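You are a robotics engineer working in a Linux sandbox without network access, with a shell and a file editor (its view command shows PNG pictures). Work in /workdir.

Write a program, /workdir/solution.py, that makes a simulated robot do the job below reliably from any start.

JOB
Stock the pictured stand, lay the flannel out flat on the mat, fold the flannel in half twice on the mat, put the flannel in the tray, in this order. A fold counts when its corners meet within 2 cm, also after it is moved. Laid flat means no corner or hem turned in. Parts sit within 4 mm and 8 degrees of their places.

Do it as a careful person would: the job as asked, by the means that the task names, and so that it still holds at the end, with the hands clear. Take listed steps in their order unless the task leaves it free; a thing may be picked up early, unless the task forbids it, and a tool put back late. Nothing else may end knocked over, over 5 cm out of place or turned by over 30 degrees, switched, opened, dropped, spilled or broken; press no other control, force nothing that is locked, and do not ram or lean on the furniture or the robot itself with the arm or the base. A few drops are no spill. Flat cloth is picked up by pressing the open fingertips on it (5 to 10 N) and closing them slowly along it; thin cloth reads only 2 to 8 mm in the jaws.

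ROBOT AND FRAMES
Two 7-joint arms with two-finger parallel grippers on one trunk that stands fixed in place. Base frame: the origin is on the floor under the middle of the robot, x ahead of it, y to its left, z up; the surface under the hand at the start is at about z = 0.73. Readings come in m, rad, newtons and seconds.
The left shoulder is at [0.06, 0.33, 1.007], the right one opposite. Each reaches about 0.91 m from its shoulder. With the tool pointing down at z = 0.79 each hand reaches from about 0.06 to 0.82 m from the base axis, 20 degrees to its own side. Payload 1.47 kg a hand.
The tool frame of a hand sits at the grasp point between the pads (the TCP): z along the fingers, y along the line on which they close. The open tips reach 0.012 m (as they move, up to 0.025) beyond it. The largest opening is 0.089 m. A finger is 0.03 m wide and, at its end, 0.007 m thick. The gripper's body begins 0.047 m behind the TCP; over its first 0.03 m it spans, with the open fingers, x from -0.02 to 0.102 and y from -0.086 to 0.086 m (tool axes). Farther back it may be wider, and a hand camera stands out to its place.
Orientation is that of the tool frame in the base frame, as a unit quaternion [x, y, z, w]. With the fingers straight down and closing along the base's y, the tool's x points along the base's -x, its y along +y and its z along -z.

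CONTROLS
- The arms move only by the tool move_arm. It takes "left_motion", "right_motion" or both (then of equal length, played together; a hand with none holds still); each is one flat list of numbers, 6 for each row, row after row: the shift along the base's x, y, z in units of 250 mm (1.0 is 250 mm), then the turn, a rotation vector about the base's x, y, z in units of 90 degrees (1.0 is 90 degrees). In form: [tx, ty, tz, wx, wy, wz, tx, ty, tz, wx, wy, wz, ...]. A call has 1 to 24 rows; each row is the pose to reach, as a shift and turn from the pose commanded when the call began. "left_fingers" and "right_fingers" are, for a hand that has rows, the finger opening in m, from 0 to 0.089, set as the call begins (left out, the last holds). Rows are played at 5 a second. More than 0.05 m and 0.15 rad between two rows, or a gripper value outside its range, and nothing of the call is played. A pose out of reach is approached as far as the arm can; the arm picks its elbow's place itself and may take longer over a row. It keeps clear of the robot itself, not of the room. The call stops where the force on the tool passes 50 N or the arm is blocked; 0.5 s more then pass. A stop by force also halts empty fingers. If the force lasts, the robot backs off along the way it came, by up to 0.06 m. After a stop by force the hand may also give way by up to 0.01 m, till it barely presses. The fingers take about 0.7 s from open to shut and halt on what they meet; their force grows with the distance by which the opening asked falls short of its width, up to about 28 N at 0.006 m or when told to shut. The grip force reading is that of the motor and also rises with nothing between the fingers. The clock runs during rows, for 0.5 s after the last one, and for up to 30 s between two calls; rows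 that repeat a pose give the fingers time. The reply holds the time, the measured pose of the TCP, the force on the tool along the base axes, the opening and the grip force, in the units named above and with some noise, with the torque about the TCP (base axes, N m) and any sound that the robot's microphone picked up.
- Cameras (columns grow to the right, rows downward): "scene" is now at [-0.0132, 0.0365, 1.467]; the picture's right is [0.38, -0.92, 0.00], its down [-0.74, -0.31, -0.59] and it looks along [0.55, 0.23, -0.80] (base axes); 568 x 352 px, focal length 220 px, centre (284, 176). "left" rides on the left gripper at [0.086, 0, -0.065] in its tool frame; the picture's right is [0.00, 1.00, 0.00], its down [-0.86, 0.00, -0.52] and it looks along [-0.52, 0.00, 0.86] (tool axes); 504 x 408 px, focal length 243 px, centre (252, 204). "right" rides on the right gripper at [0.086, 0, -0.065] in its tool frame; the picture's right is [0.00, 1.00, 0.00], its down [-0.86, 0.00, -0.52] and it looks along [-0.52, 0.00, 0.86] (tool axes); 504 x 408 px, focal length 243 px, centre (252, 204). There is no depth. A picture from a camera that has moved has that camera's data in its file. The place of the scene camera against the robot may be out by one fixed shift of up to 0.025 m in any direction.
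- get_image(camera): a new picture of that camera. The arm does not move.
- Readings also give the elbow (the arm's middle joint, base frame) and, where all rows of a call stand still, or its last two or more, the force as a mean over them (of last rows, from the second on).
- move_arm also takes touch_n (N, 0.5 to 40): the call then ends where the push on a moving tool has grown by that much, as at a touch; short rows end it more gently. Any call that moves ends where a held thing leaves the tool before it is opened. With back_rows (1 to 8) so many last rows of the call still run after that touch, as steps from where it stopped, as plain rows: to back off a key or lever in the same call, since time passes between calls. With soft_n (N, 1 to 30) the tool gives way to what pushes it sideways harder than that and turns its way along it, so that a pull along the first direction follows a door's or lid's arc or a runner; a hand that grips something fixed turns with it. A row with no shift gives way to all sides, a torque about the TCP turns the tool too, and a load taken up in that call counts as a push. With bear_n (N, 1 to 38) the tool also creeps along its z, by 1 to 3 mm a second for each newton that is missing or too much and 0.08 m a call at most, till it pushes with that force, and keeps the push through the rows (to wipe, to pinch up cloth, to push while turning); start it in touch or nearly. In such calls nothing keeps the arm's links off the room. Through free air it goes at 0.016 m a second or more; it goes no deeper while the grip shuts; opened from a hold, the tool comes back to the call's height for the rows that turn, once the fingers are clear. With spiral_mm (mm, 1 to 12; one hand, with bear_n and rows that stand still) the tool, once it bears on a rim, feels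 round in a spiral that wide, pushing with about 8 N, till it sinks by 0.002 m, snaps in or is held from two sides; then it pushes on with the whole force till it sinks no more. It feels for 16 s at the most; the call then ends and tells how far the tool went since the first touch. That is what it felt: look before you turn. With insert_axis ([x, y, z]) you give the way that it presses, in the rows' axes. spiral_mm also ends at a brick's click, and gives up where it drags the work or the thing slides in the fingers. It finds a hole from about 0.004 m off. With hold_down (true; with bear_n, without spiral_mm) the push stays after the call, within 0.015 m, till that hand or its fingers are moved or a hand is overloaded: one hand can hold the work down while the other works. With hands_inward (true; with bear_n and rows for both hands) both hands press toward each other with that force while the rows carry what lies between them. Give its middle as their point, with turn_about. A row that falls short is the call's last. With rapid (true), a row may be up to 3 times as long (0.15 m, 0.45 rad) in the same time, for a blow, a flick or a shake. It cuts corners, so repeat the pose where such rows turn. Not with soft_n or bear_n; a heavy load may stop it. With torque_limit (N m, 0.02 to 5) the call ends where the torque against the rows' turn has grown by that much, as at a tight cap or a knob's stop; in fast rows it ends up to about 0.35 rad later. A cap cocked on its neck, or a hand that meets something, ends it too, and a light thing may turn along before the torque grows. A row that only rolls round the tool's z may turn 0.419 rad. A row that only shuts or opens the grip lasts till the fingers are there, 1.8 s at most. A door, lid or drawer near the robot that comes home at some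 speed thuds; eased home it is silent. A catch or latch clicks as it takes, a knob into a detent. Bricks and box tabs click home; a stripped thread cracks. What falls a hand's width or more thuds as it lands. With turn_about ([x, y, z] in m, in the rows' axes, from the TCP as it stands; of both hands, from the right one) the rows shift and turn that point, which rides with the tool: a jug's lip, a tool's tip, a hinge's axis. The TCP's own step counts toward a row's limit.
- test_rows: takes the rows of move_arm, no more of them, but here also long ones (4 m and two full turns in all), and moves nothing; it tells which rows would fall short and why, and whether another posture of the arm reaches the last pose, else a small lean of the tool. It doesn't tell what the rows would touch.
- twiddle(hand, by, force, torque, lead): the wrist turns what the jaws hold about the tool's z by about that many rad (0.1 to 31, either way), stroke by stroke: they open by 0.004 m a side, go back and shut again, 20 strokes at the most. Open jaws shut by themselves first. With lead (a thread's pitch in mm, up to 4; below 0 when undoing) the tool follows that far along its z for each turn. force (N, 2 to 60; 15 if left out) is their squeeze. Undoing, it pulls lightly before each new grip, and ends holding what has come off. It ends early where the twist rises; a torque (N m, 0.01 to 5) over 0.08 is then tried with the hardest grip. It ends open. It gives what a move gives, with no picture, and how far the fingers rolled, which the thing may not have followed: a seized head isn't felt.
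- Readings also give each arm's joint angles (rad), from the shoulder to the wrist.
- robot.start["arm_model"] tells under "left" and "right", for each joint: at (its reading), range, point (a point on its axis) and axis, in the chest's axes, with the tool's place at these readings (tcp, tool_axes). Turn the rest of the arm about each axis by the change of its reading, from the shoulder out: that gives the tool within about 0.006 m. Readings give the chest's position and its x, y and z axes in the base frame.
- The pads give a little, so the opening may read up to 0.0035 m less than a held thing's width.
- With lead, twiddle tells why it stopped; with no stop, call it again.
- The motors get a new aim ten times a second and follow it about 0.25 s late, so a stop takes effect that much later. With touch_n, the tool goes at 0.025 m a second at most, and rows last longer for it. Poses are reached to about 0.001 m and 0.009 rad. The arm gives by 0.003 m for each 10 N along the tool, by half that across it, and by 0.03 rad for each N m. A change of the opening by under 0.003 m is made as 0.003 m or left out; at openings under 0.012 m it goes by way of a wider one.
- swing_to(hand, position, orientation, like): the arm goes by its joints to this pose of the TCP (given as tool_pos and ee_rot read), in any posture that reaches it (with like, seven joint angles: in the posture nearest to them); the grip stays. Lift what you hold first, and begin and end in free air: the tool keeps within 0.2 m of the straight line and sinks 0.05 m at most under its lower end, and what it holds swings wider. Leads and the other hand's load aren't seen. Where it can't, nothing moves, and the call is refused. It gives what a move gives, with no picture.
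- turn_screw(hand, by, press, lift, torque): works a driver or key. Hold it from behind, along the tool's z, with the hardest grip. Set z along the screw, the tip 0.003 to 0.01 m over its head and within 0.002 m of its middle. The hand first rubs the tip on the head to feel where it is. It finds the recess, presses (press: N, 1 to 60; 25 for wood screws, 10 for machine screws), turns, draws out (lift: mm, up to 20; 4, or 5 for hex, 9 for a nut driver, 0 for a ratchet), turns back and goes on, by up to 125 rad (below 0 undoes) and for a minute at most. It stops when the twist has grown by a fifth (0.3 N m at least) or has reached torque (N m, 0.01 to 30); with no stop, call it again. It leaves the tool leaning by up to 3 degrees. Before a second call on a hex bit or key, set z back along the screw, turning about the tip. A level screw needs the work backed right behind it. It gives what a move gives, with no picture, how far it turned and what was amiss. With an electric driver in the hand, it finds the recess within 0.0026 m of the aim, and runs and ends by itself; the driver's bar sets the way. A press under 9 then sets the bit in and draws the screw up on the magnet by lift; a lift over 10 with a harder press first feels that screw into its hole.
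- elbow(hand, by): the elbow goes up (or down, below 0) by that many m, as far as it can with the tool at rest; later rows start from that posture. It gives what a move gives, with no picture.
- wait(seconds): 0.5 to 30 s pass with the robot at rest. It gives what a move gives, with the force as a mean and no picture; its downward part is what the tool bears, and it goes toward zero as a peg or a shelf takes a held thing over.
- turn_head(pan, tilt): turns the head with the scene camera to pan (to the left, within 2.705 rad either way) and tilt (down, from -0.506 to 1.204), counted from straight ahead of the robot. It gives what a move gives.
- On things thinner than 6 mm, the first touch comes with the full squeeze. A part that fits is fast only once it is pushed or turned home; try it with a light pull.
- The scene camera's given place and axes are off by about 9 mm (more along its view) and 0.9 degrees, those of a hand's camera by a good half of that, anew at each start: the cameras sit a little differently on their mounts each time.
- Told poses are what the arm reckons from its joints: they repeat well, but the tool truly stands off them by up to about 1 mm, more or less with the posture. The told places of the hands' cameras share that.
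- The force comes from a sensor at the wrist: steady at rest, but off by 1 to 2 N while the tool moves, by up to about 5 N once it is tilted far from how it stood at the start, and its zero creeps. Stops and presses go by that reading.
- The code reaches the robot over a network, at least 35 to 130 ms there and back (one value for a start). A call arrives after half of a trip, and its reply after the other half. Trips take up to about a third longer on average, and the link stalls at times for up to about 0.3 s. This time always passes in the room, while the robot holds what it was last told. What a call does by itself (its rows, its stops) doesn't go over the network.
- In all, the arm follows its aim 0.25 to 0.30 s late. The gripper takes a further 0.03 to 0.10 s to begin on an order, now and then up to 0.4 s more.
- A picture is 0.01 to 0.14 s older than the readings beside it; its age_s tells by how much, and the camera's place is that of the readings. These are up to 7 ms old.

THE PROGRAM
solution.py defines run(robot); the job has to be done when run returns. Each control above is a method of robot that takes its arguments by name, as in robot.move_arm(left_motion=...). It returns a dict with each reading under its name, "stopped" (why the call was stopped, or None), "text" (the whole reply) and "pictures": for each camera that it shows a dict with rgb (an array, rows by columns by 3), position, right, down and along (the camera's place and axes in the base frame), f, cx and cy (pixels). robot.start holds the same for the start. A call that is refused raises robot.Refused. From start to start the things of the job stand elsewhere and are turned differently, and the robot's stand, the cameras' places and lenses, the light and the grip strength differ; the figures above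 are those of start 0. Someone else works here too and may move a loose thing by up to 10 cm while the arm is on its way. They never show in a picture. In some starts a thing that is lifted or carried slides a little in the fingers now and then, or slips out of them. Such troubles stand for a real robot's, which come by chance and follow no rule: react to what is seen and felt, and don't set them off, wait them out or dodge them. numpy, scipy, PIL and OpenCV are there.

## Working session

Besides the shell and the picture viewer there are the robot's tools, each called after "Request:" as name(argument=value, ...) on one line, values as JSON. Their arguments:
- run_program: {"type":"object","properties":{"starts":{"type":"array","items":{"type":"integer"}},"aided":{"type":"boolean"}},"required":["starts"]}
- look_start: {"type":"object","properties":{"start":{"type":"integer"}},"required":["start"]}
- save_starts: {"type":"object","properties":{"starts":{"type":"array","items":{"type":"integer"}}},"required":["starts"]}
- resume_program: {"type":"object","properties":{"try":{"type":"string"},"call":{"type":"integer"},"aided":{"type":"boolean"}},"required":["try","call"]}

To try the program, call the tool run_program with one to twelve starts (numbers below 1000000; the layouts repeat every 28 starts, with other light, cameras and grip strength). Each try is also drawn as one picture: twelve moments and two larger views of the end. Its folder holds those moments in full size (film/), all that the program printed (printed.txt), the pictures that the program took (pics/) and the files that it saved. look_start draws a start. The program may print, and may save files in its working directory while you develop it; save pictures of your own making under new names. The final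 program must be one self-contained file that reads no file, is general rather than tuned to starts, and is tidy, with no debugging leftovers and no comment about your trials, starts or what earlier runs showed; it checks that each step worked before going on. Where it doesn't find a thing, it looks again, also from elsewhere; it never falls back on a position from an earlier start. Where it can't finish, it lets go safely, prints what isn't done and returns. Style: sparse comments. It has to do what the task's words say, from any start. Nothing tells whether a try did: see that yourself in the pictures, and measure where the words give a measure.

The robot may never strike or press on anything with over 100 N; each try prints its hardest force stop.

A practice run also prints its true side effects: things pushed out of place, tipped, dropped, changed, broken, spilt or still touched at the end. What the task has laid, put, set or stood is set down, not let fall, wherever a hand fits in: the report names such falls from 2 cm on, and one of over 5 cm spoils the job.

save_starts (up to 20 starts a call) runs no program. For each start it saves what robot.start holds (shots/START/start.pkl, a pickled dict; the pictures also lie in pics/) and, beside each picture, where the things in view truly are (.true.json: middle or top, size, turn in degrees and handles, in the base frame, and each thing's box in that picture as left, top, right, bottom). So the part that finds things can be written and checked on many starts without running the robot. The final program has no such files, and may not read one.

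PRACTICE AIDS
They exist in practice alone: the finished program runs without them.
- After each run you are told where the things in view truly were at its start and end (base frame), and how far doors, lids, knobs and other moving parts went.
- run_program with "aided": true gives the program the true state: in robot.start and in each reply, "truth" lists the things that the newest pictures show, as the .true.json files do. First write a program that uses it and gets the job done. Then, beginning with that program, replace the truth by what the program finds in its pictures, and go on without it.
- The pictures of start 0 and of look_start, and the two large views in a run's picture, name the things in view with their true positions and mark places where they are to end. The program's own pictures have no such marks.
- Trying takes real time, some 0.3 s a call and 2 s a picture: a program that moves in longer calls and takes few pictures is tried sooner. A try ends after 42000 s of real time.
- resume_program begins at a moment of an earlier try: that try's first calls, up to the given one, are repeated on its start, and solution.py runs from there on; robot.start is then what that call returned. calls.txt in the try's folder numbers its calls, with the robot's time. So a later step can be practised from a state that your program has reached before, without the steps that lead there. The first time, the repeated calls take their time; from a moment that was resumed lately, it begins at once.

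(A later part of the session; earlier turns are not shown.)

View /workdir/view/a.png

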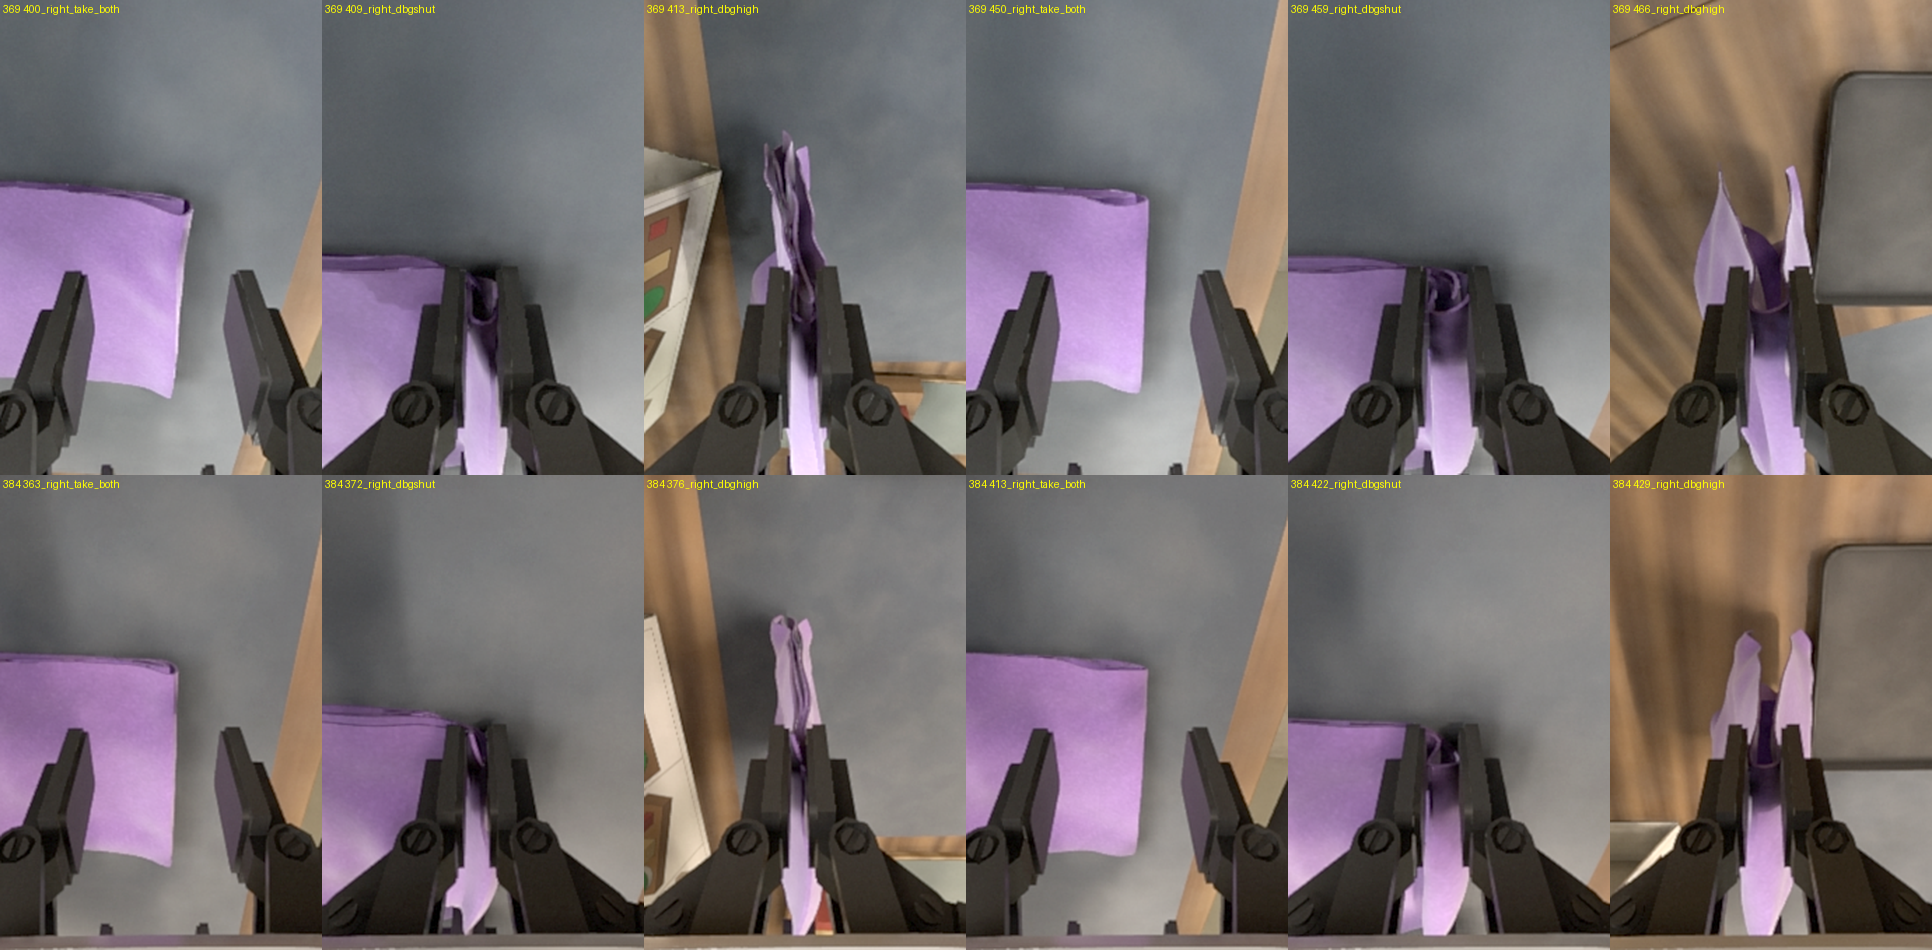

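```bash
cd /workdir; sed -n 1,45p runs/050_start368/log.txt | cut -c1-220; ls runs/050_start368 | grep -v pkl; grep -n -i -E 'lid' runs/050_start368/trace.txt | cut -c1-260 | head -60
```

```text
leaflet 0.86 
mat 0.69 [[ 0.1 -0.2 -0. ] t0.0/0 y0.1]
board 0.62 [[-0.3 -1.6 -0. ] t0.0/0 y0.4]
tray 0.62 [[ 0.2  0.4 -0. ] t0.0/0 y-0.1]
stand 0.94 [[-1.6 -1.  -1.2] t5.2/5 y0.5]
tin 0.77 [[-1.4 -1.1  0.5] t0.0/0]
lid 0.80 [[-1.  -0.8  3.4] t6.2/17]
block 0.86 [[-1.3 -1.1 -0.3] t23.9/25 y0.5]
rouge 0.87 [[-0.7 -0.8 -0. ] t0.0/0 y-1.1] 
wall 0.5994888123370679 {'left': array([ 0.0016,  0.0027, -0.0047,  0.0055, -0.0062, -0.0044]), 'right': array([-0.0018,  0.0031,  0.0005,  0.0044, -0.0006,  0.002 ])}
inspect stand 0.9477653527837986 [[-0.9 -0.9 -0.8] t5.2/5 y0.5]
moving stand [-0.0969  0.0012  0.0018] -4.440892098500626e-16
last look 0.8914462651494871 [ 0.1369 -0.3451 -0.7583] [[-0.7 -1.2 -1.5] t5.3/5 y0.4]
gripped 0.0801 [-0.25 -0.01  0.41]
inspect stand 0.9485348942798042 [[-0.8 -0.7 -0.6] t0.0/0 y-0.0]
inspect tin 0.8970558625754038 [[-1.  -1.  -0.4] t0.0/0]
grasp tin True [0.502  0.516  0.7787] -1.0471980460846755 [-0. -0.] 0.052 0.49130993185081867
last look 0.8842730090143803 [-0.0081  0.2087 -0.0066] [[-1.  -0.8 -0.4] t0.1/0]
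gripped 0.0512 [-0.23  0.    0.23]
in hand tin 0.8334708184535159 [ 0.0966 -0.2901  0.4544] [[-1.1 -0.1 -1.2] t0.0/0]
check stand 0.900118236780576 [-0.0521  0.2758 -0.4892] [[-0.9 -0.4 -1.1] t0.1/0 y-0.1]
in hand tin 0.8408282362405889 [ 0.0612 -0.1736 -0.0918] [[-1.4 -0.6 -1.1] t0.1/0]
lowered tin 0.00012044439434888421 [0.  0.  0.1]
check stand 0.9198444211361977 [ 0.151  -0.3471 -0.2518] [[-0.7 -0.8 -1.4] t0.1/0 y-0.1]
sits tin 0.8640894767428093 [0.1158 0.2698 0.4484] 0.28988141578980386 [[-1.  -0.9 -1.4] t0.1/0]
inspect lid 0.7418379062683035 [[-1.  -0.6 -1. ] t16.0/17]
grasp lid True [0.2957 0.6302 0.763 ] -1.0691421284334135 [ 0.2482 -0.1285] 0.055 0.5878833674074624
last look 0.6230730860970235 [ 0.6395 -0.295  -0.0497] [[-0.3 -0.9 -1. ] t15.9/17]
gripped 0.0541 [-0.44 -0.05  0.62]
in hand lid 0.5695131339864908 [ 0.4427  0.1849 -0.1998] [[-0.7  0.5 -0.8] t2.9/7]
check stand 0.8979640087166947 [-0.2221  0.1448  0.1749] [[-1.  -0.6 -1.2] t0.1/0 y-0.1]
in hand lid 0.6953769635479745 [ 4.5343 -0.7526  0.3848] [[-4.3  3.5 -2. ] t12.4/5]
in hand lid 0.6322379869247576 [-0.4751  0.5423 -0.4286] [[-3.8  4.1 -0.4] t2.5/14]
in hand lid 0.5957169897809839 [-0.3906  0.0763  0.241 ] [[-3.5  3.3 -0.7] t0.5/12]
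lowered lid 0.005607553246760988 [-0.2 -0.1  0.2]
spiral 0.0022075532467610293 
check stand 0.9091627823582455 [-0.6847  0.3776  0.1367] [[-1.7 -0.2 -1.1] t0.1/0 y-0.5]
sits lid 0.5369128015570283 [-0.0389 -0.3179 -0.2504] 0.07226061243068091 [[-3.3  5.9 -3.6] t0.1/15]
lid touch 0.005970147664164593
press 15 0.0048701476641646035 [-3.56 -1.78 12.87] 
press 24 0.0045701476641645256 [-5.62 -3.38 22.13] 
press 29 0.004270147664164559 [-6.68 -4.42 28.1 ] 
press 34 0.004370147664164548 [-8.48 -4.72 33.09] 
press 38 0.004370147664164548 [-7.49 -4.57 36.72] 
press 38 0.00417014766416457 [-5.45 -3.47 37.66] 
calls.txt
film
film.png
log.txt
pics
printed.txt
solution.py
trace.txt
104:104 can_play<travel<press_lid test_rows  ['every row is in reach']
105:105 travel<press_lid<stock move_arm t=149.7 {'left_fingers': 0.0} | l [0.4988, 0.6277, 0.8243] F[-0.18, -0.06, 0.04] g0.0/20.8 J[-0.2, 0.4, -0.4, 2.0, 0.2, 0.8, 1.5] 
106:106 press_lid<stock<run move_arm t=151.8 {'touch_n': 4} | l [0.4993, 0.6279, 0.8154] F[-0.2, -0.2, 0.5] g0.0/20.7 J[-0.2, 0.4, -0.4, 2.0, 0.2, 0.8, 1.4] ["stopped in row 8 (left hand): the force on the tool changed by as much as was asked; the commanded po
107:107 press_lid<stock<run move_arm t=153.5 {'bear_n': 15, 'insert_axis': [0, 0, -1]} | l [0.5003, 0.6292, 0.8143] F[-3.56, -1.78, 12.87] g0.0/22.1 J[-0.2, 0.4, -0.4, 2.0, 0.2, 0.8, 1.4] 
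108:108 press_lid<stock<run move_arm t=155.1 {'bear_n': 24, 'insert_axis': [0, 0, -1]} | l [0.5016, 0.6301, 0.814] F[-5.62, -3.38, 22.13] g0.0/22.5 J[-0.2, 0.4, -0.4, 2.0, 0.2, 0.8, 1.4] 
109:109 press_lid<stock<run move_arm t=156.8 {'bear_n': 29, 'insert_axis': [0, 0, -1]} | l [0.5018, 0.6308, 0.8137] F[-6.68, -4.42, 28.1] g0.0/22.2 J[-0.2, 0.4, -0.4, 2.0, 0.2, 0.8, 1.4] 
110:110 press_lid<stock<run move_arm t=158.4 {'bear_n': 34, 'insert_axis': [0, 0, -1]} | l [0.5031, 0.6317, 0.8138] F[-8.48, -4.72, 33.09] g0.0/21.5 J[-0.2, 0.4, -0.4, 2.0, 0.2, 0.8, 1.4] 
111:111 press_lid<stock<run move_arm t=160.0 {'bear_n': 38, 'insert_axis': [0, 0, -1]} | l [0.5042, 0.6325, 0.8138] F[-7.49, -4.57, 36.72] g0.0/21.8 J[-0.2, 0.4, -0.4, 2.0, 0.2, 0.7, 1.4] 
112:112 press_lid<stock<run move_arm t=161.7 {'bear_n': 38, 'insert_axis': [0, 0, -1]} | l [0.5053, 0.633, 0.8136] F[-5.45, -3.47, 37.66] g0.0/21.9 J[-0.2, 0.4, -0.4, 2.0, 0.2, 0.7, 1.4] 
113:113 press_lid<stock<run move_arm t=163.3 {} | l [0.4916, 0.6227, 0.8147] F[-0.14, -0.03, 1.12] g0.0/20.7 J[-0.2, 0.4, -0.4, 2.0, 0.2, 0.8, 1.4] 
120:120 can_play<travel<press_lid test_rows  ['every row is in reach']
121:121 travel<press_lid<stock move_arm t=172.3 {'left_fingers': 0.0} | l [0.497, 0.6259, 0.8245] F[-0.26, -0.09, -0.17] g0.0/22.8 J[-0.4, 0.4, -0.2, 2.0, 0.1, 0.8, 0.4] 
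122:122 press_lid<stock<run move_arm t=174.5 {'touch_n': 4} | l [0.4976, 0.6265, 0.8148] F[-0.2, -0.2, 0.8] g0.0/22.2 J[-0.4, 0.4, -0.2, 2.0, 0.1, 0.8, 0.4] ["stopped in row 8 (left hand): the force on the tool changed by as much as was asked; the commanded po
123:123 press_lid<stock<run move_arm t=176.1 {'bear_n': 15, 'insert_axis': [0, 0, -1]} | l [0.4992, 0.6273, 0.8141] F[-3.77, -1.76, 12.34] g0.0/21.6 J[-0.4, 0.4, -0.2, 2.0, 0.1, 0.8, 0.4] 
124:124 press_lid<stock<run move_arm t=177.8 {'bear_n': 24, 'insert_axis': [0, 0, -1]} | l [0.5003, 0.6277, 0.8137] F[-5.56, -3.08, 22.16] g0.0/22.0 J[-0.4, 0.4, -0.2, 2.0, 0.1, 0.7, 0.4] 
125:125 press_lid<stock<run move_arm t=179.4 {'bear_n': 29, 'insert_axis': [0, 0, -1]} | l [0.5017, 0.6284, 0.8135] F[-6.58, -4.05, 28.21] g0.0/22.1 J[-0.4, 0.4, -0.2, 2.0, 0.1, 0.7, 0.4] 
126:126 press_lid<stock<run move_arm t=181.1 {'bear_n': 34, 'insert_axis': [0, 0, -1]} | l [0.5025, 0.6293, 0.8135] F[-6.68, -4.41, 32.96] g0.0/21.8 J[-0.4, 0.4, -0.2, 2.0, 0.1, 0.7, 0.4] 
127:127 press_lid<stock<run move_arm t=182.7 {'bear_n': 38, 'insert_axis': [0, 0, -1]} | l [0.5033, 0.6299, 0.8135] F[-7.03, -4.82, 36.81] g0.0/22.1 J[-0.4, 0.4, -0.2, 2.0, 0.1, 0.7, 0.4] 
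128:128 press_lid<stock<run move_arm t=184.4 {'bear_n': 38, 'insert_axis': [0, 0, -1]} | l [0.5043, 0.6305, 0.8133] F[-6.3, -4.57, 37.54] g0.0/22.1 J[-0.4, 0.4, -0.2, 2.0, 0.1, 0.7, 0.4] 
129:129 press_lid<stock<run move_arm t=186.0 {} | l [0.4906, 0.6221, 0.8149] F[0.19, 0.08, 2.57] g0.0/22.5 J[-0.4, 0.4, -0.2, 2.0, 0.1, 0.8, 0.4] 
136:136 can_play<travel<press_lid test_rows  ['every row is in reach']
137:137 travel<press_lid<stock move_arm t=195.8 {'left_fingers': 0.0} | l [0.4995, 0.6282, 0.8246] F[-0.48, -0.02, 0.04] g0.0/22.3 J[-0.5, 0.4, -0.1, 2.0, 0.0, 0.8, -0.6] 
138:138 press_lid<stock<run move_arm t=198.8 {'touch_n': 4} | l [0.4992, 0.6279, 0.8037] F[-0.2, -0.1, 0.3] g0.0/21.5 J[-0.5, 0.4, -0.1, 2.0, 0.0, 0.7, -0.6] 
139:139 press_lid<stock<run move_arm t=200.4 {'bear_n': 15, 'insert_axis': [0, 0, -1]} | l [0.4996, 0.6282, 0.8034] F[-5.31, -3.74, 13.39] g0.0/21.9 J[-0.5, 0.4, -0.1, 2.0, 0.0, 0.7, -0.6] 
140:140 press_lid<stock<run move_arm t=202.1 {'bear_n': 24, 'insert_axis': [0, 0, -1]} | l [0.4999, 0.6282, 0.8034] F[-7.81, -5.74, 22.5] g0.0/22.0 J[-0.5, 0.4, -0.1, 2.0, 0.0, 0.7, -0.6] 
141:141 press_lid<stock<run move_arm t=203.7 {'bear_n': 29, 'insert_axis': [0, 0, -1]} | l [0.5007, 0.6289, 0.8033] F[-10.08, -7.28, 28.55] g0.0/21.6 J[-0.5, 0.4, -0.1, 2.0, 0.0, 0.7, -0.6] 
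142:142 press_lid<stock<run move_arm t=205.4 {'bear_n': 34, 'insert_axis': [0, 0, -1]} | l [0.5012, 0.6293, 0.8033] F[-10.55, -7.84, 32.81] g0.0/21.8 J[-0.5, 0.4, -0.1, 2.0, 0.0, 0.7, -0.6] 
143:143 press_lid<stock<run move_arm t=207.0 {'bear_n': 38, 'insert_axis': [0, 0, -1]} | l [0.5017, 0.6297, 0.8031] F[-11.38, -7.48, 37.33] g0.0/22.2 J[-0.5, 0.4, -0.1, 2.0, 0.0, 0.7, -0.6] 
144:144 press_lid<stock<run move_arm t=208.7 {'bear_n': 38, 'insert_axis': [0, 0, -1]} | l [0.5022, 0.6301, 0.8031] F[-10.56, -6.99, 37.97] g0.0/22.2 J[-0.5, 0.4, -0.1, 2.0, 0.0, 0.7, -0.6] 
145:145 press_lid<stock<run move_arm t=210.5 {} | l [0.4954, 0.6259, 0.816] F[-0.3, -0.18, 0.22] g0.0/21.6 J[-0.5, 0.4, -0.1, 2.0, 0.1, 0.8, -0.6] 
218:218 can_play<travel<slide_tray test_rows  ['every row is in reach']
219:219 travel<slide_tray<run move_arm t=318.2 {'right_fingers': 0.035} | r [0.4846, -0.1483, 0.8054] F[0.19, -0.32, -0.61] g0.0348/0.0 J[0.5, 0.2, -0.1, 2.3, 0.0, 0.6, 0.5] 
220:220 slide_tray<run get_image right 
221:221 slide_tray<run move_arm t=320.7 {'touch_n': 6} | r [0.4853, -0.148, 0.766] F[0.2, -0.5, -0.5] g0.0348/0.1 J[0.5, 0.3, -0.0, 2.3, 0.0, 0.5, 0.5] 
222:222 slide_tray<run move_arm t=322.0 {'right_fingers': 0.014} | r [0.4852, -0.1483, 0.766] F[0.19, -0.83, -0.31] g0.0139/0.1 J[0.5, 0.3, -0.0, 2.3, 0.0, 0.5, 0.5] 
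223:223 slide_tray<run move_arm t=323.4 {'right_fingers': 0.0} | r [0.4851, -0.1484, 0.7657] F[0.06, -1.45, -0.23] g0.0027/25.7 J[0.5, 0.3, -0.0, 2.3, 0.0, 0.5, 0.5] 
224:224 slide_tray<run move_arm t=326.9 {'touch_n': 15} | r [0.497, -0.1916, 0.7657] F[-0.64, -0.6, 0.2] g0.0027/25.2 J[0.4, 0.3, -0.1, 2.3, 0.0, 0.5, 0.3] 
225:225 slide_tray<run move_arm t=328.3 {'right_fingers': 0.03} | r [0.4969, -0.1911, 0.7657] F[-0.09, -0.32, -0.32] g0.0299/0.1 J[0.4, 0.3, -0.1, 2.3, 0.0, 0.5, 0.3] 
226:226 slide_tray<run move_arm t=329.8 {} | r [0.4967, -0.191, 0.8152] F[-0.1, -0.2, -0.4] g0.0299/0.0 J[0.4, 0.2, -0.1, 2.3, 0.0, 0.7, 0.3] 
```

```bash
cd /workdir; cat src/30_stand.py
```

```text
# ---------------------------------------------------------------- stocking the stand

Grasp = namedtuple("Grasp", "pose width cost")
SURE = 0.6
LID_RISE = 0.005


def grasps(thing):
    """Ways of taking a thing by two opposite sides."""
    axes, size = thing.rot.as_matrix().T, thing.shape.size
    upper = np.argmax(np.abs(axes[:, 2]))
    top = axes[upper] * np.sign(axes[upper, 2])
    if thing.shape.form != "disc":
        sides = [(sign * axes[k], size[k]) for k in range(3) for sign in (-1, 1) if k != upper and size[k] < OPEN]
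    elif upper == 2:
        sides = [(thing.rot.apply(vec(heading(a), 0)), size[0]) for a in np.arange(24) * PI / 12]
    else:
        top = unit(UP - axes[2] * axes[2, 2])
        sides = [(sign * np.cross(top, axes[2]), size[0]) for sign in (-1, 1)]
    pitches = (0, -0.2, 0.2, -0.4, 0.4) + ((-0.7, 0.7, -0.95, 0.95) if thing.tilt > 0.7 else ())
    depths = [depth for depth in (0.024, 0.02, 0.016, 0.012, 0.0085, 0.006, 0.003) if 0.1 * size[upper] < depth < size[upper]]
    sides = [(across, width, 0.6 * abs(across[2])) for across, width in sides] + [
        (unit(across * [1, 1, 0]), width, 1 + 5 * abs(across[2])) for across, width in sides if 0.05 < abs(across[2]) < 0.35]
    for (across, width, cost), pitch, depth in itertools.product(sides, pitches, depths):
        along = Rot.from_rotvec(across * pitch).apply(-unit(top - across * (top @ across)))
        p = thing.p + top * (size[upper] / 2 - depth) - along * tip_reach(width)
        pose = Pose.of(p, Rot.from_matrix(np.column_stack([np.cross(across, along), across, along])), azimuth("left", p) - PI)
        yield Grasp(pose, width, cost + 2 * abs(pitch) + 1.2 * np.log(depths[0] / depth))


def gripped(thing, pose):
    """A thing in the tool's frame, once the pads have squared it up."""
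    held = thing.inside(pose)
    axes = held.rot.as_matrix().T
    across = axes[np.argmax(np.abs(axes[:, 1]))]
    if thing.shape.form == "disc":
        across = unit([0, 1, 0] - axes[2] * axes[2, 1])
    return Thing(thing.shape, held.p * [1, 0, 1], Rot.from_rotvec(np.cross(across, [0, np.sign(across[1]), 0])) * held.rot)


def twins(thing):
    """The turns in which a thing takes up the same room."""
    count = 24 if thing.shape.form == "disc" else {STAND: 1, BLOCK: 2, ROUGE: 4}[thing.shape]
    flips = [Rot.identity()] + ([Rot.from_rotvec([PI, 0, 0])] if thing.shape is ROUGE else [])
    return [Thing(thing.shape, thing.p, thing.rot * turned(2 * PI * k / count) * flip) for k in range(count) for flip in flips]


def carrying(held, target):
    """The tool pose that brings a held thing to a target."""
    rot = target.rot * held.rot.inv()
    p = target.p - rot.apply(held.p)
    return Pose.of(p, rot, azimuth("left", p) - PI)


def slant_between(a, b):
    return np.arccos(min(1.0, abs(a.axis @ b.axis) if a.shape is ROUGE else a.axis @ b.axis))


class Stocker:
    """Puts the parts into the stand with the left hand."""

    def __init__(self, bench):
        self.bench, self.rig, self.seated = bench, bench.rig, {}
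        self.held, self.width, self.shunned = None, 0.0, []

    # ---- seeing

    def note_stand(self, stand):
        self.bench.note(stand)
        for part in self.seated.values():
            self.bench.note(part.carried_by(stand))

    def seat(self, shape):
        """Where a part belongs."""
        if shape is LID:
            tin = self.bench[TIN]
            return Thing(LID, tin.point(UP * ((TIN.size[2] - LID.size[2]) / 2 + LID_RISE)), self.bench[STAND].rot)
        z = STAND.size[2] / 2 - POCKET_DEPTH + shape.size[2] / 2
        return Thing(shape, (POCKET_X[shape.name], 0, z), Rot.identity()).carried_by(self.bench[STAND])

    def close_views(self, place, height):
        yaw = self.rig.aim["left"].yaw
        turn = 1.1 if yaw - azimuth("left", place) < -2.6 else -1.1
        return [self.bench.view_of("left", place, height, yaw + extra, 0.4) for extra in (0, turn)]

    def search(self, shape, views, middle, size):
        if shape is STAND:
            return find_stand(views, middle, size)
        views = [view.without(self.bench[other] for other in self.seated if other is not shape) for view in views]
        found, before = find_part(shape, views, middle, size), self.bench[shape].p
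        in_shadow = [fit_part(shape, views, before, lean) for lean in (0.28, 0.45) if found.score < 0.75]
        return best_of([found] + [thing for thing in in_shadow if thing.score > SURE and norm(thing.p - before) < 0.008])

    def inspect(self, shape):
        """Finds a thing afresh from close by; where it is gone, looks for it from higher up and from other sides."""
        bench, place = self.bench, self.bench[shape].p
        for attempt in range(6):
            views = self.close_views(place, 0.25 if shape is STAND else 0.2)
            thing = self.search(shape, views, place, 0.34)
            dbg("inspect", shape.name, thing.score, against_truth(thing))
            if thing.score > SURE and norm((thing.p - place)[:2]) < 0.045:
                self.note_stand(thing) if shape is STAND else bench.note(thing)
                return thing, views
            if thing.score <= SURE:
                spots = [place[:2]] + [bench[BOARD].p[:2] + [x, y - 0.1 * (attempt // 2)] for x, y in ((0.1, 0), (-0.08, 0))]
                views = [bench.view_of("left", spot, 0.34, -0.5 - k - attempt % 3, 0.2) for k, spot in enumerate(spots)]
                thing = self.search(shape, views, bench[BOARD].p - [0, 0.1 * (attempt // 2), 0], 0.7)
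            place = thing.p if thing.score > 0.3 else place
        raise Trouble(f"the {shape.name} was not found")

    def in_hand(self, view):
        """Measures how the held thing sits in the fingers; False if it is not seen there."""
        pose, view = self.rig.pose("left"), view.masked(view.blank())
        tool = np.kron(np.eye(2), pose.rot.as_matrix())
        trust = tool @ np.diag([2e5, 2e5, 2e5, 3e4, 50, 3e4]) @ tool.T
        best = fit(self.held.carried_by(pose), [view], (5, 4, 3, 2, 2, 1.5), trust)
        if best.score < 0.75:
            slides = [Thing(self.held.shape, self.held.p + [x, 0, z], Rot.from_rotvec([0, pitch, 0]) * self.held.rot)
                      for x, z, pitch in grid((-0.005, 0, 0.005), (0, 0.005, 0.01), (-0.3, -0.15, 0, 0.15, 0.3))]
            other = best_of(fit(slide.carried_by(pose), [view], (8, 6, 4, 3, 2, 1.5), trust) for slide in slides)
            best = other if other.score > best.score + 0.05 else best
        dbg("in hand", best.shape.name, best.score, (best.inside(pose).p - self.held.p) * 1000, against_truth(best))
        if best.score > 0.45:
            self.held = best.inside(pose)
        return best.score > 0.45

    def check_stand(self, view):
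        """Measures the stand again; False if it is no longer about there."""
        load = [self.held.carried_by(self.rig.pose("left"))] if self.held else []
        view = view.without(load + [self.bench[shape] for shape in self.seated])
        stand = fit(self.bench[STAND], [view], (8, 6, 4, 3, 2, 2, 1.5), np.diag([1e3, 1e3, 1e6, 1e5, 1e5, 10]))
        dbg("check stand", stand.score, (stand.p - self.bench[STAND].p) * 1000, against_truth(stand))
        if stand.score > SURE:
            self.note_stand(stand)
        return stand.score > SURE

    def sits(self, shape, views):
        """Whether the pictures show the top of a part where it belongs."""
        seat, others = self.seat(shape), [self.bench[other] for other in self.seated if other is not shape]
        top = Shape(shape.name, shape.form, shape.size, 0, shape.edges[shape.edges[:, 2] > (-1 if shape is LID else 0)])
        nearer = [view.without(thing for thing in others if thing.shape is not TIN and norm(thing.p - view.eye) < norm(seat.p - view.eye)) for view in views]
        seen = fit(Thing(top, seat.p, seat.rot), nearer, (5, 4, 3, 2, 1.5), np.diag([1e5, 1e5, 1e6, 3e3, 3e3, 100]))
        dbg("sits", shape.name, seen.score, (seen.p - seat.p) * 1000, np.degrees(slant_between(seen, seat)), against_truth(seat))
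        return seen.score > 0.5 and norm(seen.p - seat.p) < 0.004 and slant_between(seen, seat) < 0.12

    # ---- planning

    def strain(self, pose, width, shape, play):
        """How awkward a pose with the fingers round a thing is; None if the hand does not fit or reach there."""
        skip = [shape] + ([TIN] if shape is LID and norm(pose.p - self.bench[TIN].p) < 0.05 else [])
        gap = min(OPEN, width + play)
        if not within_reach("left", pose) or self.bench.hand_room(pose, gap, width, skip=skip) < 0:
            return None
        room = self.bench.hand_room(pose, gap, width, skip=skip + [BOARD, STAND], floor=0)
        failed = sum(norm(pose.p - other.p) < 0.02 and (pose.rot * other.rot.inv()).magnitude() < 0.35 for other in self.shunned)
        return 2 * failed + (1 - rises(room, 0, 0.015)) + (1 - rises(wrist_slack("left", pose), 0.3, 0.8)) + 2 * (1 - rises(reach_slack("left", pose), 0, 0.04))

    def placing(self, held, width, targets, start, most_lean):
        """The easiest pose that sets a held thing on one of the targets, with its cost and that target."""
        options = [(carrying(held, target), target) for target in targets]
        options = sorted(((0.25 * abs(pose.yaw - start.yaw) + 2 * norm(pose.lean), pose, target) for pose, target in options
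                          if norm(pose.lean) < most_lean), key=lambda option: option[0])
        best = (np.inf, None, None)
        for cost, pose, target in options:
            if cost > best[0]:
                break
            strain = self.strain(pose, width, held.shape, 0.01)
            if strain is not None and cost + strain < best[0]:
                best = (cost + strain, pose, target)
        return best

    def rate(self, thing, targets, most_lean):
        """The cost of the easiest grasp that also allows setting the thing on one of the targets, and that grasp."""
        yaw, best = self.rig.aim["left"].yaw, (np.inf, None)
        ranked = sorted((grasp._replace(cost=grasp.cost + 0.08 * abs(grasp.pose.yaw - yaw)) for grasp in grasps(thing)), key=lambda grasp: grasp.cost)
        for grasp in ranked:
            if grasp.cost > best[0]:
                break
            strain = self.strain(grasp.pose, grasp.width, thing.shape, 0.014)
            if strain is not None and grasp.cost + strain < best[0]:
                cost = grasp.cost + strain + self.placing(gripped(thing, grasp.pose), grasp.width, targets, grasp.pose, most_lean)[0]
                best = min(best, (cost, grasp), key=lambda option: option[0])
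        return best

    def plan(self, thing):
        """A grasp, and the places to set the part on first if it cannot go straight into the stand."""
        seat = self.seat(thing.shape)
        grasp, places = self.rate(thing, twins(seat), 0.45)[1] if slant_between(thing, seat) < 0.7 else None, None
        if grasp is None:
            places = self.free_places(thing.shape, thing.p)
            grasp = self.rate(thing, places, 1.0)[1]
        if grasp is None and thing.tilt > 0.7:
            places = self.halfway_places(places)
            grasp = self.rate(thing, places, 1.0)[1]
        if grasp is None:
            raise Trouble(f"there is no room to grip the {thing.shape.name}")
        return grasp, places

    def free_places(self, shape, near):
        """A part upright in all turns on the most open spot of the board."""
        board = self.bench[BOARD]
        spots = board.point(grid(np.arange(-0.12, 0.121, 0.01), np.arange(-0.06, 0.061, 0.01), [0.005 + shape.size[2] / 2]))
        room = np.min([thing.distance(spots) for other, thing in self.bench.things.items() if other not in (shape, BOARD, MAT)], 0)
        spot = spots[np.argmax(np.minimum(room, 0.07) - 0.1 * norm(spots - near))]
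        return [twin for yaw in ([0] if shape.form == "disc" else np.arange(4) * PI / 8) for twin in twins(Thing(shape, spot, turned(yaw)))]

    def halfway_places(self, upright):
        """The ways of laying a part on its side from which it can most easily be stood up on one of these places."""
        shape, spot = upright[0].shape, upright[0].p
        falls = [Rot.from_rotvec(PI / 2 * axis) for axis in np.eye(3)[:2 if shape is BLOCK else 1]]
        places = [settled(shape, turned(yaw) * fall, spot, BOARD_TOP) for yaw in np.arange(12) * PI / 6 for fall in falls]
        costs = [self.rate(place, upright, 1.0)[0] for place in places]
        return [twin for place, cost in zip(places, costs) if cost < min(costs) + 1.5 for twin in twins(place)]

    def firm_place(self, stand):
        """The nearest place off the mat where the board bears the stand under all its pockets; None if it had best stay."""
        bench, board, options = self.bench, self.bench[BOARD], []
        for x, y, turn in grid(np.arange(-0.13, 0.131, 0.01), np.arange(-0.07, 0.071, 0.01), np.arange(-1.6, 1.61, 0.2)):
            place = Thing(STAND, vec(board.point([x, y, 0])[:2], BOARD_TOP + STAND.size[2] / 2), turned(stand.yaw + turn))
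            shift = norm((place.p - stand.p)[:2])
            options.append((shift + 0.06 * abs(turn) + 0.04 * (shift > 0.046 or abs(turn) > 0.5), place))
        best = (self.in_the_way(stand) - 0.04 if self.is_firm(stand) else np.inf, None)
        for cost, place in sorted(options, key=lambda option: option[0]):
            if cost > best[0]:
                break
            if self.is_firm(place, 0.004):
                hull = place.hull()
                room = min(bench[shape].distance(hull).min() for shape in PARTS)
                cost += 3 * max(0, 0.035 - room) + self.in_the_way(place)
                if room > 0.008 and cost < best[0] and self.rate(stand, [place], 0.45)[1]:
                    best = (cost, place)
        return best[1]

    def in_the_way(self, stand):
        return 6 * max(0, self.bench[MAT].inset(stand.hull()).max() - 0.012)

    def is_firm(self, stand, margin=0.0):
        feet = stand.point([(-0.08, -0.015, 0), (-0.08, 0.015, 0), (0.08, -0.01, 0), (0.08, 0.01, 0)])
        borne = self.bench[BOARD].inset(feet).min() > margin or stand.p[2] < BOARD_TOP + 0.004
        return stand.tilt < 0.03 and borne and norm((feet - SHOULDER["left"])[:, :2]).max() < 0.67 - 2 * margin

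    # ---- handling

    def holds(self):
        if self.held and self.rig.gap("left") < self.width - 0.007:
            self.bench.note(self.held.carried_by(self.rig.pose("left")))
            self.held = None
        return self.held is not None

    def take(self, thing, views, grasp):
        """Grips a thing, after a last look at it from just above."""
        rig, gap = self.rig, min(OPEN, grasp.width + 0.014)
        if not self.bench.travel("left", grasp.pose.backed(0.045), fingers=min(OPEN, gap + 0.02)):
            self.shunned.append(grasp.pose)
            return False
        view = rig.look("left")
        seen = fit(thing, [view], (6, 4, 3, 2), np.diag([1e5, 1e5, 1e7, 1e3, 1e3, 10]))
        dbg("last look", seen.score, (seen.p - thing.p) * 1000, against_truth(seen))
        if seen.score < 0.5 or norm(seen.p - thing.p) > 0.004:
            return False
        thing, held = fit(thing, views + [view], (3, 2, 1.5), RESTING if thing.level else LOOSE), thing.inside(grasp.pose)
        pose = carrying(held, thing)
        rig.go("left", pose.backed(0.028), fingers=gap, rest=2)
        if not rig.go("left", pose, step=0.004, rest=2, touch_n=5) and norm(rig.pose("left").p - pose.p) > 0.003:
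            self.shunned.append(grasp.pose)
            rig.go("left", grasp.pose.backed(0.045))
            return False
        rig.stay("left", 2, fingers=grasp.width + 0.004)
        rig.stay("left", 3, fingers=grasp.width - 0.012)
        dbg("gripped", rig.gap("left"), rig.force("left"))
        if abs(rig.gap("left") - grasp.width) > 0.007:
            rig.stay("left", 2, fingers=gap)
            rig.go("left", pose.backed(0.045))
            return False
        self.held, self.width = gripped(thing, rig.pose("left")), rig.gap("left")
        rig.go("left", pose.moved(0.012 * UP), step=0.004, rest=2)
        return self.holds()

    def release(self):
        pose = self.rig.pose("left")
        thing = self.bench.note(self.held.carried_by(pose))
        self.rig.stay("left", 3, fingers=self.width + 0.011)
        self.held = None
        self.rig.go("left", pose.backed(0.03), pose.backed(0.03).moved(0.02 * UP), step=0.012, rest=2)
        return thing

    def lower(self, pose, past):
        """Lowers the held thing toward a pose till it is borne. Returns how far above the pose it stopped."""
        self.rig.go("left", pose.moved(-past * UP), step=max(0.0013, past / 40), rest=1, touch_n=3)
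        return self.rig.pose("left").p[2] - pose.p[2]

    def set_down(self, targets):
        """Sets the held thing on one of the targets, or as it is where it is if none can be reached."""
        rig = self.rig
        if self.held.shape is not STAND:
            self.in_hand(rig.look("left"))
        pose = self.placing(self.held, self.width, targets, rig.aim["left"], 1.0)[1]
        if pose is None:
            load = self.held.carried_by(rig.aim["left"])
            shift = vec((targets[0].p - load.p)[:2], BOARD_TOP - load.hull()[:, 2].min())
            pose = rig.aim["left"].moved(shift)
        arrived = self.bench.travel("left", pose.moved(0.012 * UP), self.held)
        if self.holds():
            self.lower(pose if arrived else rig.pose("left"), 0.015 if arrived else 0.15)
            self.release()

    def let_go(self):
        """Sets whatever the hand still holds on a free spot of the board."""
        if self.holds():
            self.set_down(self.free_places(self.held.shape, self.rig.pose("left").p))

    def aim_at(self, shape):
        return self.placing(self.held, self.width, twins(self.seat(shape)), self.rig.aim["left"], 0.5)[1]

    def hover(self, shape):
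        """Holds the part beside its place and measures both in one picture. Returns whether both were seen."""
        bench, pose = self.bench, self.aim_at(shape)
        if pose is None:
            return False
        spots = [pose.moved(vec(ahead * heading(pose.yaw), up)) for ahead in (0.05, 0.025, 0) for up in np.arange(0.022, 0.07, 0.006)]
        for spot in spots:
            points = spot.point(np.vstack([hand_points(round(self.width, 3), 0), self.held.hull()]))
            if within_reach("left", spot) and bench.room(points, [shape]) > 0.006:
                bench.travel("left", spot, self.held)
                break
        if not self.holds():
            return False
        view = self.rig.look("left")
        return self.in_hand(view) and self.check_stand(view)

    def line_up(self, shape, depth):
        """Brings the part just over its place, correcting for slides. Returns the pose that seats it."""
        for attempt in range(3):
            pose, before = self.aim_at(shape), self.held
            if pose is None:
                return None
            above = pose.moved(self.bench[STAND].axis * (depth + 0.004))
            if attempt == 0:
                self.bench.travel("left", above, self.held)
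            if not (self.rig.settle("left", above) and self.holds() and self.in_hand(self.rig.look("left"))):
                return None
            if norm(self.held.p - before.p) < 0.001 and slant_between(self.held, before) < 0.03:
                self.held = before
                return pose
        return None

    def insert(self, shape):
        """Sinks the held part into its pocket, or the lid onto the tin, feeling for the way in if it meets the rim."""
        rig, depth = self.rig, LID.size[2] - LID_RISE if shape is LID else POCKET_DEPTH
        pose = self.hover(shape) and self.line_up(shape, depth)
        if not pose:
            return False
        left = self.lower(pose, 0.004)
        dbg("lowered", shape.name, left, rig.force("left"))
        if left > 0.0035:
            rig.stay("left", 2, bear_n=10, spiral_mm=4, insert_axis=(-self.bench[STAND].axis).tolist())
            left = rig.pose("left").p[2] - pose.p[2]
            dbg("spiral", left, rig.sounds)
        if left > 0.0035:
            rig.go("left", rig.pose("left").moved(0.02 * UP), step=0.005, rest=2)
            return False
        if self.holds():
            self.release()
        self.seated[shape] = self.seat(shape).inside(self.bench[STAND])
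        self.note_stand(self.bench[STAND])
        view = rig.look("left")
        if self.check_stand(view) and self.sits(shape, [view]) or self.sits(shape, self.inspect(STAND)[1]):
            return True
        del self.seated[shape]
        return False

    def press_lid(self):
        """Presses the middle of the lid with the shut fingertips till it snaps home."""
        rig = self.rig
        for attempt in range(3):
            if "snap" in rig.sounds:
                return True
            if attempt and not self.sits(LID, self.inspect(STAND)[1]):
                return False
            top, yaw = self.bench[LID].point(UP * LID.size[2] / 2), rig.aim["left"].yaw
            poses = [Pose.by_point(top, yaw + turn, lean * unit((top - SHOULDER["left"])[:2])) for lean, turn in grid((0, 0.15, 0.3), (0, 1, -1, 2, -2))]
            pose = next((pose for pose in poses if self.strain(pose, 0.0, LID, 0.0) is not None), poses[0])
            if self.bench.travel("left", pose.moved(0.015 * UP), fingers=0):
                rig.go("left", pose.moved(-0.006 * UP), step=0.002, rest=1, touch_n=4)
                dbg("lid touch", rig.pose("left").p[2] - pose.p[2])
                for force in (15, 24, 29, 34, 38, 38):
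                    if "snap" not in rig.sounds:
                        rig.stay("left", 5, bear_n=force, insert_axis=[0, 0, -1])
                        dbg("press", force, rig.pose("left").p[2] - pose.p[2], rig.force("left"), rig.sounds)
                rig.go("left", pose.moved(0.03 * UP), step=0.01, rest=2)
        return "snap" in rig.sounds or self.sits(LID, self.inspect(STAND)[1])

    def steady_stand(self):
        """A stand that hangs over the board's edge would rock or be in the flannel's way, so it is set further onto the board."""
        for _ in range(4):
            stand, views = self.inspect(STAND)
            place = self.firm_place(stand)
            if place is None:
                return
            dbg("moving stand", place.p - stand.p, place.yaw - stand.yaw)
            if self.take(stand, views, self.rate(stand, [place], 0.45)[1]):
                self.set_down([place])

    def stock(self, shape):
        for _ in range(9):
            self.bench.unwind("left")
            thing, views = self.inspect(shape)
            grasp, places = self.plan(thing)
            dbg("grasp", shape.name, not places, grasp.pose.p, grasp.pose.yaw, grasp.pose.lean, grasp.width, grasp.cost)
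            if not self.take(thing, views, grasp):
                continue
            if places:
                self.set_down(places)
                continue
            self.rig.sounds = ""
            if self.insert(shape):
                if shape is not LID or self.press_lid():
                    return
                del self.seated[LID]
            self.let_go()
            self.inspect(STAND)
        raise Trouble(f"the {shape.name} could not be put into its place")

    def run(self):
        self.steady_stand()
        for _ in range(3):
            for shape in PARTS:
                if shape not in self.seated:
                    self.stock(shape)
            views = self.inspect(STAND)[1]
            self.seated = {shape: part for shape, part in self.seated.items() if shape is TIN or self.sits(shape, views)}
            if len(self.seated) == len(PARTS):
                return
        raise Trouble("the parts do not stay in their places")
```

```bash
cd /workdir; sed -n 45,85p runs/050_start368/log.txt | cut -c1-200; for d in runs/0{35,45,48,50}_*; do [ -f $d/log.txt ] && echo "${d:5} $(grep -E '^(lid touch|press [0-9]|sits lid|lowered lid|spiral)' $d/log.txt | awk '/^lid touch/{printf " T%.1f",$3*1000} /^press/{printf " p%d:%.1f%s",$2,$3*1000,(/snap/?"S":"")} /^sits/{printf " s%.2f",$3} /^lowered/{printf " L%.1f",$3*1000} /^spiral/{printf " sp%.1f",$2*1000}')"; done | cut -c1-230
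```

```text
press 38 0.00417014766416457 [-5.45 -3.47 37.66] 
inspect stand 0.8455029455593364 [[-1.  -0.5 -1.2] t0.0/0 y-0.3]
sits lid 0.5683704453004519 [-0.3795 -1.4754 -0.3125] 0.8427023400596987 [[ 3.3 13.4 -2.7] t0.0/21]
lid touch 0.005451395531238301
press 15 0.004751395531238378 [-3.77 -1.76 12.34] 
press 24 0.004351395531238311 [-5.56 -3.08 22.16] 
press 29 0.004151395531238333 [-6.58 -4.05 28.21] 
press 34 0.004151395531238333 [-6.68 -4.41 32.96] 
press 38 0.004151395531238333 [-7.03 -4.82 36.81] 
press 38 0.003951395531238355 [-6.3  -4.57 37.54] 
inspect stand 0.866553071916651 [[-1.3 -0.2 -0.9] t0.0/0 y0.4]
sits lid 0.5813161148692406 [ 0.3871 -0.7597 -1.1479] 0.5717643474620079 [[ 2.1 45.  14.6] t0.0/48]
lid touch -0.005892980341032694
press 15 -0.006192980341032661 [-5.31 -3.74 13.39] 
press 24 -0.006192980341032661 [-7.81 -5.74 22.5 ] 
press 29 -0.00629298034103265 [-10.08  -7.28  28.55] 
press 34 -0.00629298034103265 [-10.55  -7.84  32.81] 
press 38 -0.006492980341032628 [-11.38  -7.48  37.33] 
press 38 -0.006492980341032628 [-10.56  -6.99  37.97] 
inspect stand 0.8724468592580193 [[-1.3 -1.3 -0.7] t0.0/0 y0.0]
sits lid 0.6226699292194768 [ 0.9551 -0.0816 -2.3629] 2.134649666144091 [[ 6.1 46.3 15.8] t0.0/47]
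inspect block 0.8386523291325149 [[-1.2 -1.4 -0.2] t22.7/24 y0.5]
grasp block True [0.3946 0.4602 0.7746] -4.49389014362149 [-0.0845  0.3873] 0.05 0.32797120035091654
last look 0.7409843266274886 [0.2487 0.6763 0.0561] [[-1.  -0.7 -0.1] t22.1/24 y1.0]
gripped 0.0491 [-0.35 -0.38  0.5 ]
in hand block 0.8482502658684513 [-1.0979  0.5245  0.636 ] [[-1.1 -1.1 -1. ] t0.7/1 y-0.7]
check stand 0.9024911499844447 [ 0.3851 -0.4254 -0.1314] [[-0.9 -1.7 -0.9] t0.0/0 y0.0]
in hand block 0.8431752575488518 [ 0.0665 -0.2545  0.2492] [[-1.1 -0.3 -1. ] t0.5/0 y-0.8]
lowered block -3.38501767372934e-05 [-0.4  0.   0.7]
check stand 0.8539018347249173 [-0.2845  0.1675 -0.6351] [[-1.2 -1.6 -1.5] t0.1/0 y-0.0]
sits block 0.8484466106388594 [-0.49   -0.0994  0.2291] 0.0289927975112747 [[-1.4 -0.6 -1.5] t0.1/0 y-1.0]
inspect rouge 0.8925505164121358 [[-0.8 -1.1 -0.6] t0.0/0 y0.9]
grasp rouge True [0.2982 0.4959 0.7855] -3.1610590500194573 [-0. -0.] 0.022 0.07187299486999994
last look 0.8641940879961265 [ 0.8839 -0.2087  0.0658] [[ 0.1 -1.3 -0.5] t0.2/0 y0.4]
gripped 0.0219 [-0.29 -0.21  0.35]
in hand rouge 0.8223318009692298 [-1.1397  0.457   1.1113] [[-2.2 -0.9 -2.6] t1.4/1 y-0.6]
check stand 0.8906130684731901 [ 0.5642 -0.1732  0.2333] [[-0.6 -1.7 -1.3] t0.1/0 y-0.0]
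in hand rouge 0.8251962955801507 [-0.1246  0.03    0.2223] [[-2.4 -0.6 -2.6] t0.2/1 y-0.1]
lowered rouge 0.012842761889149013 [-0.8 -0.3  1. ]
spiral -0.001257238110850989 
check stand 0.8214056173434162 [ 3.5598  2.9909 -0.0286] [[-1.1 -0.7 -1.3] t0.1/0 y-0.1]
035_start56  L2.9 s0.79 T-0.4 p15:-1.2 p27:-2.5S sp0.0 s0.79
035_start57  L-0.1 s0.84 T-0.3 p15:-1.3 p27:-2.4S s0.85
035_start59  L0.0 s0.72 T-0.0 p15:-0.9 p27:-1.9S s0.75
035_start60  L4.6 sp-0.1 s0.69 T-0.3 p15:-0.9 p27:-2.2S sp-0.3 s0.79
035_start61  L0.2 s0.85 T-0.5 p15:-1.1 p27:-2.6S sp-1.5 s0.63
035_start64  L0.7 s0.84 T-0.2 p15:-1.0 p27:-2.2S s0.81
035_start65  L2.9 s0.53 T4.1 p15:3.3 p27:2.7 p38:-2.8S sp0.6 s0.80
035_start66  L3.7 sp-1.3 s0.69 T0.4 p15:-0.1 p27:-1.5S s0.56
035_start67  L0.2 s0.76 T-0.9 p15:-1.8 p27:-3.1S s0.78
035_start69  L0.4 s0.86 T-1.4 p15:-2.1 p27:-3.2S
035_start70  L0.2 s0.87 T-0.6 p15:-1.4 p27:-2.7S sp-0.4 s0.86
035_start74  L0.2 s0.80 T-0.0 p15:-0.7 p27:-1.6S s0.74
045_start280  L-0.1 s0.76 T0.6 p15:-1.3S sp1.2 s0.69
045_start283 
045_start287  L2.8 s0.43 s0.49 L4.1 sp-0.2 s0.72 T-0.6 p15:-1.2 p24:-2.5S s0.82
045_start290  L1.3 s0.77 T-0.9 p15:-1.5 p24:-2.6S s0.69
045_start291  L-0.1 s0.78 T-1.4 p15:-2.0 p24:-3.2S s0.77
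045_start293  L0.1 s0.86 T-0.5 p15:-2.1S s0.72
045_start294  L-0.2 s0.84 T-1.0 p15:-1.2 p24:-2.7S s0.82
045_start298  L0.3 s0.70 T-0.6 p15:-2.3S sp0.0 s0.84
045_start299  L0.3 s0.73 T-1.4 p15:-3.0S sp-0.1 s0.88
045_start301  L-0.2 s0.75 T-0.7 p15:-1.6 p24:-2.7S s0.74
045_start304  L0.3 s0.77 T-0.9 p15:-2.3S s0.84
045_start307  L-0.1 s0.80 T-0.2 p15:-1.1 p24:-2.4S s0.55
048_start310  L4.8 sp-0.5 s0.75 T0.3 p15:-0.6 p24:-1.8S s0.85
048_start318  L0.3 s0.77 T-0.3 p15:-0.9 p24:-2.1S sp0.5 s0.69
048_start319  L0.4 s0.84 T-0.6 p15:-2.2S s0.77
048_start320  L0.1 s0.64 T0.4 p15:-1.2S sp-1.3 s0.69
048_start321  L0.5 s0.84 T-0.2 p15:-2.0S
048_start324  L0.2 s0.88 T-0.8 p15:-2.4S s0.90
048_start325  L0.5 s0.81 T-1.6 p15:-2.8S s0.76
048_start327  L0.7 s0.72 T-1.1 p15:-1.8 p24:-2.8S s0.77
048_start330  L4.2 sp-1.9 s0.85 T-1.1 p15:-2.6S s0.73
048_start331  L4.0 sp-0.1 s0.91 T0.0 p15:-0.5 p24:-1.8S s0.74
048_start333  L0.6 s0.76 T-0.2 p15:-0.7 p24:-1.9S s0.77
048_start335  L0.2 s0.74 T-0.3 p15:-1.0 p24:-2.2S sp-0.6 s0.70
050_start364  L0.0 s0.83 T-0.0 p15:-1.0 p24:-2.0S sp12.8 s0.76
050_start365  L0.2 s0.60 T-0.5 p15:-1.0 p24:-2.3S sp-1.5 s0.70
050_start367  L0.3 s0.87 T-0.7 p15:-1.5 p24:-2.6S s0.87
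050_start368  L5.6 sp2.2 s0.54 T6.0 p15:4.9 p24:4.6 p29:4.3 p34:4.4 p38:4.4 p38:4.2 s0.57 T5.5 p15:4.8 p24:4.4 p29:4.2 p34:4.2 p38:4.2 p38:4.0 s0.58 T-5.9 p15:-6.2 p24:-6.2 p29:-6.3 p34:-6.3 p38:-6.5 p38:-6.5 s0.62 sp-1.3 s0.63
050_start369  sp0.9 L3.7 sp-1.2 s0.80 T-1.8 p15:-2.6 p24:-3.9S s0.54
050_start370  sp9.5 L0.4 s0.82 T-0.4 p15:-2.4 p24:-3.4S sp-0.9 s0.74
050_start371  L0.1 s0.87 T-1.2 p15:-1.7 p24:-3.2S sp-0.5 s0.80
050_start372  sp-0.4 L2.9 s0.68 T-0.3 p15:-0.9 p24:-2.3S sp3.5 s0.65
050_start374  L0.0 s0.78 T-0.1 p15:-0.9 p24:-2.0S s0.71
050_start383  L0.3 s0.85 T0.7 p15:0.2 p24:-1.1S sp0.3 s0.85
050_start384  L0.3 s0.88 T-1.1 p15:-1.9 p24:-3.0S s0.77
050_start391  sp-0.7 L-0.5 s0.72 T0.1 p15:-0.4 p24:-1.7S s0.65
```

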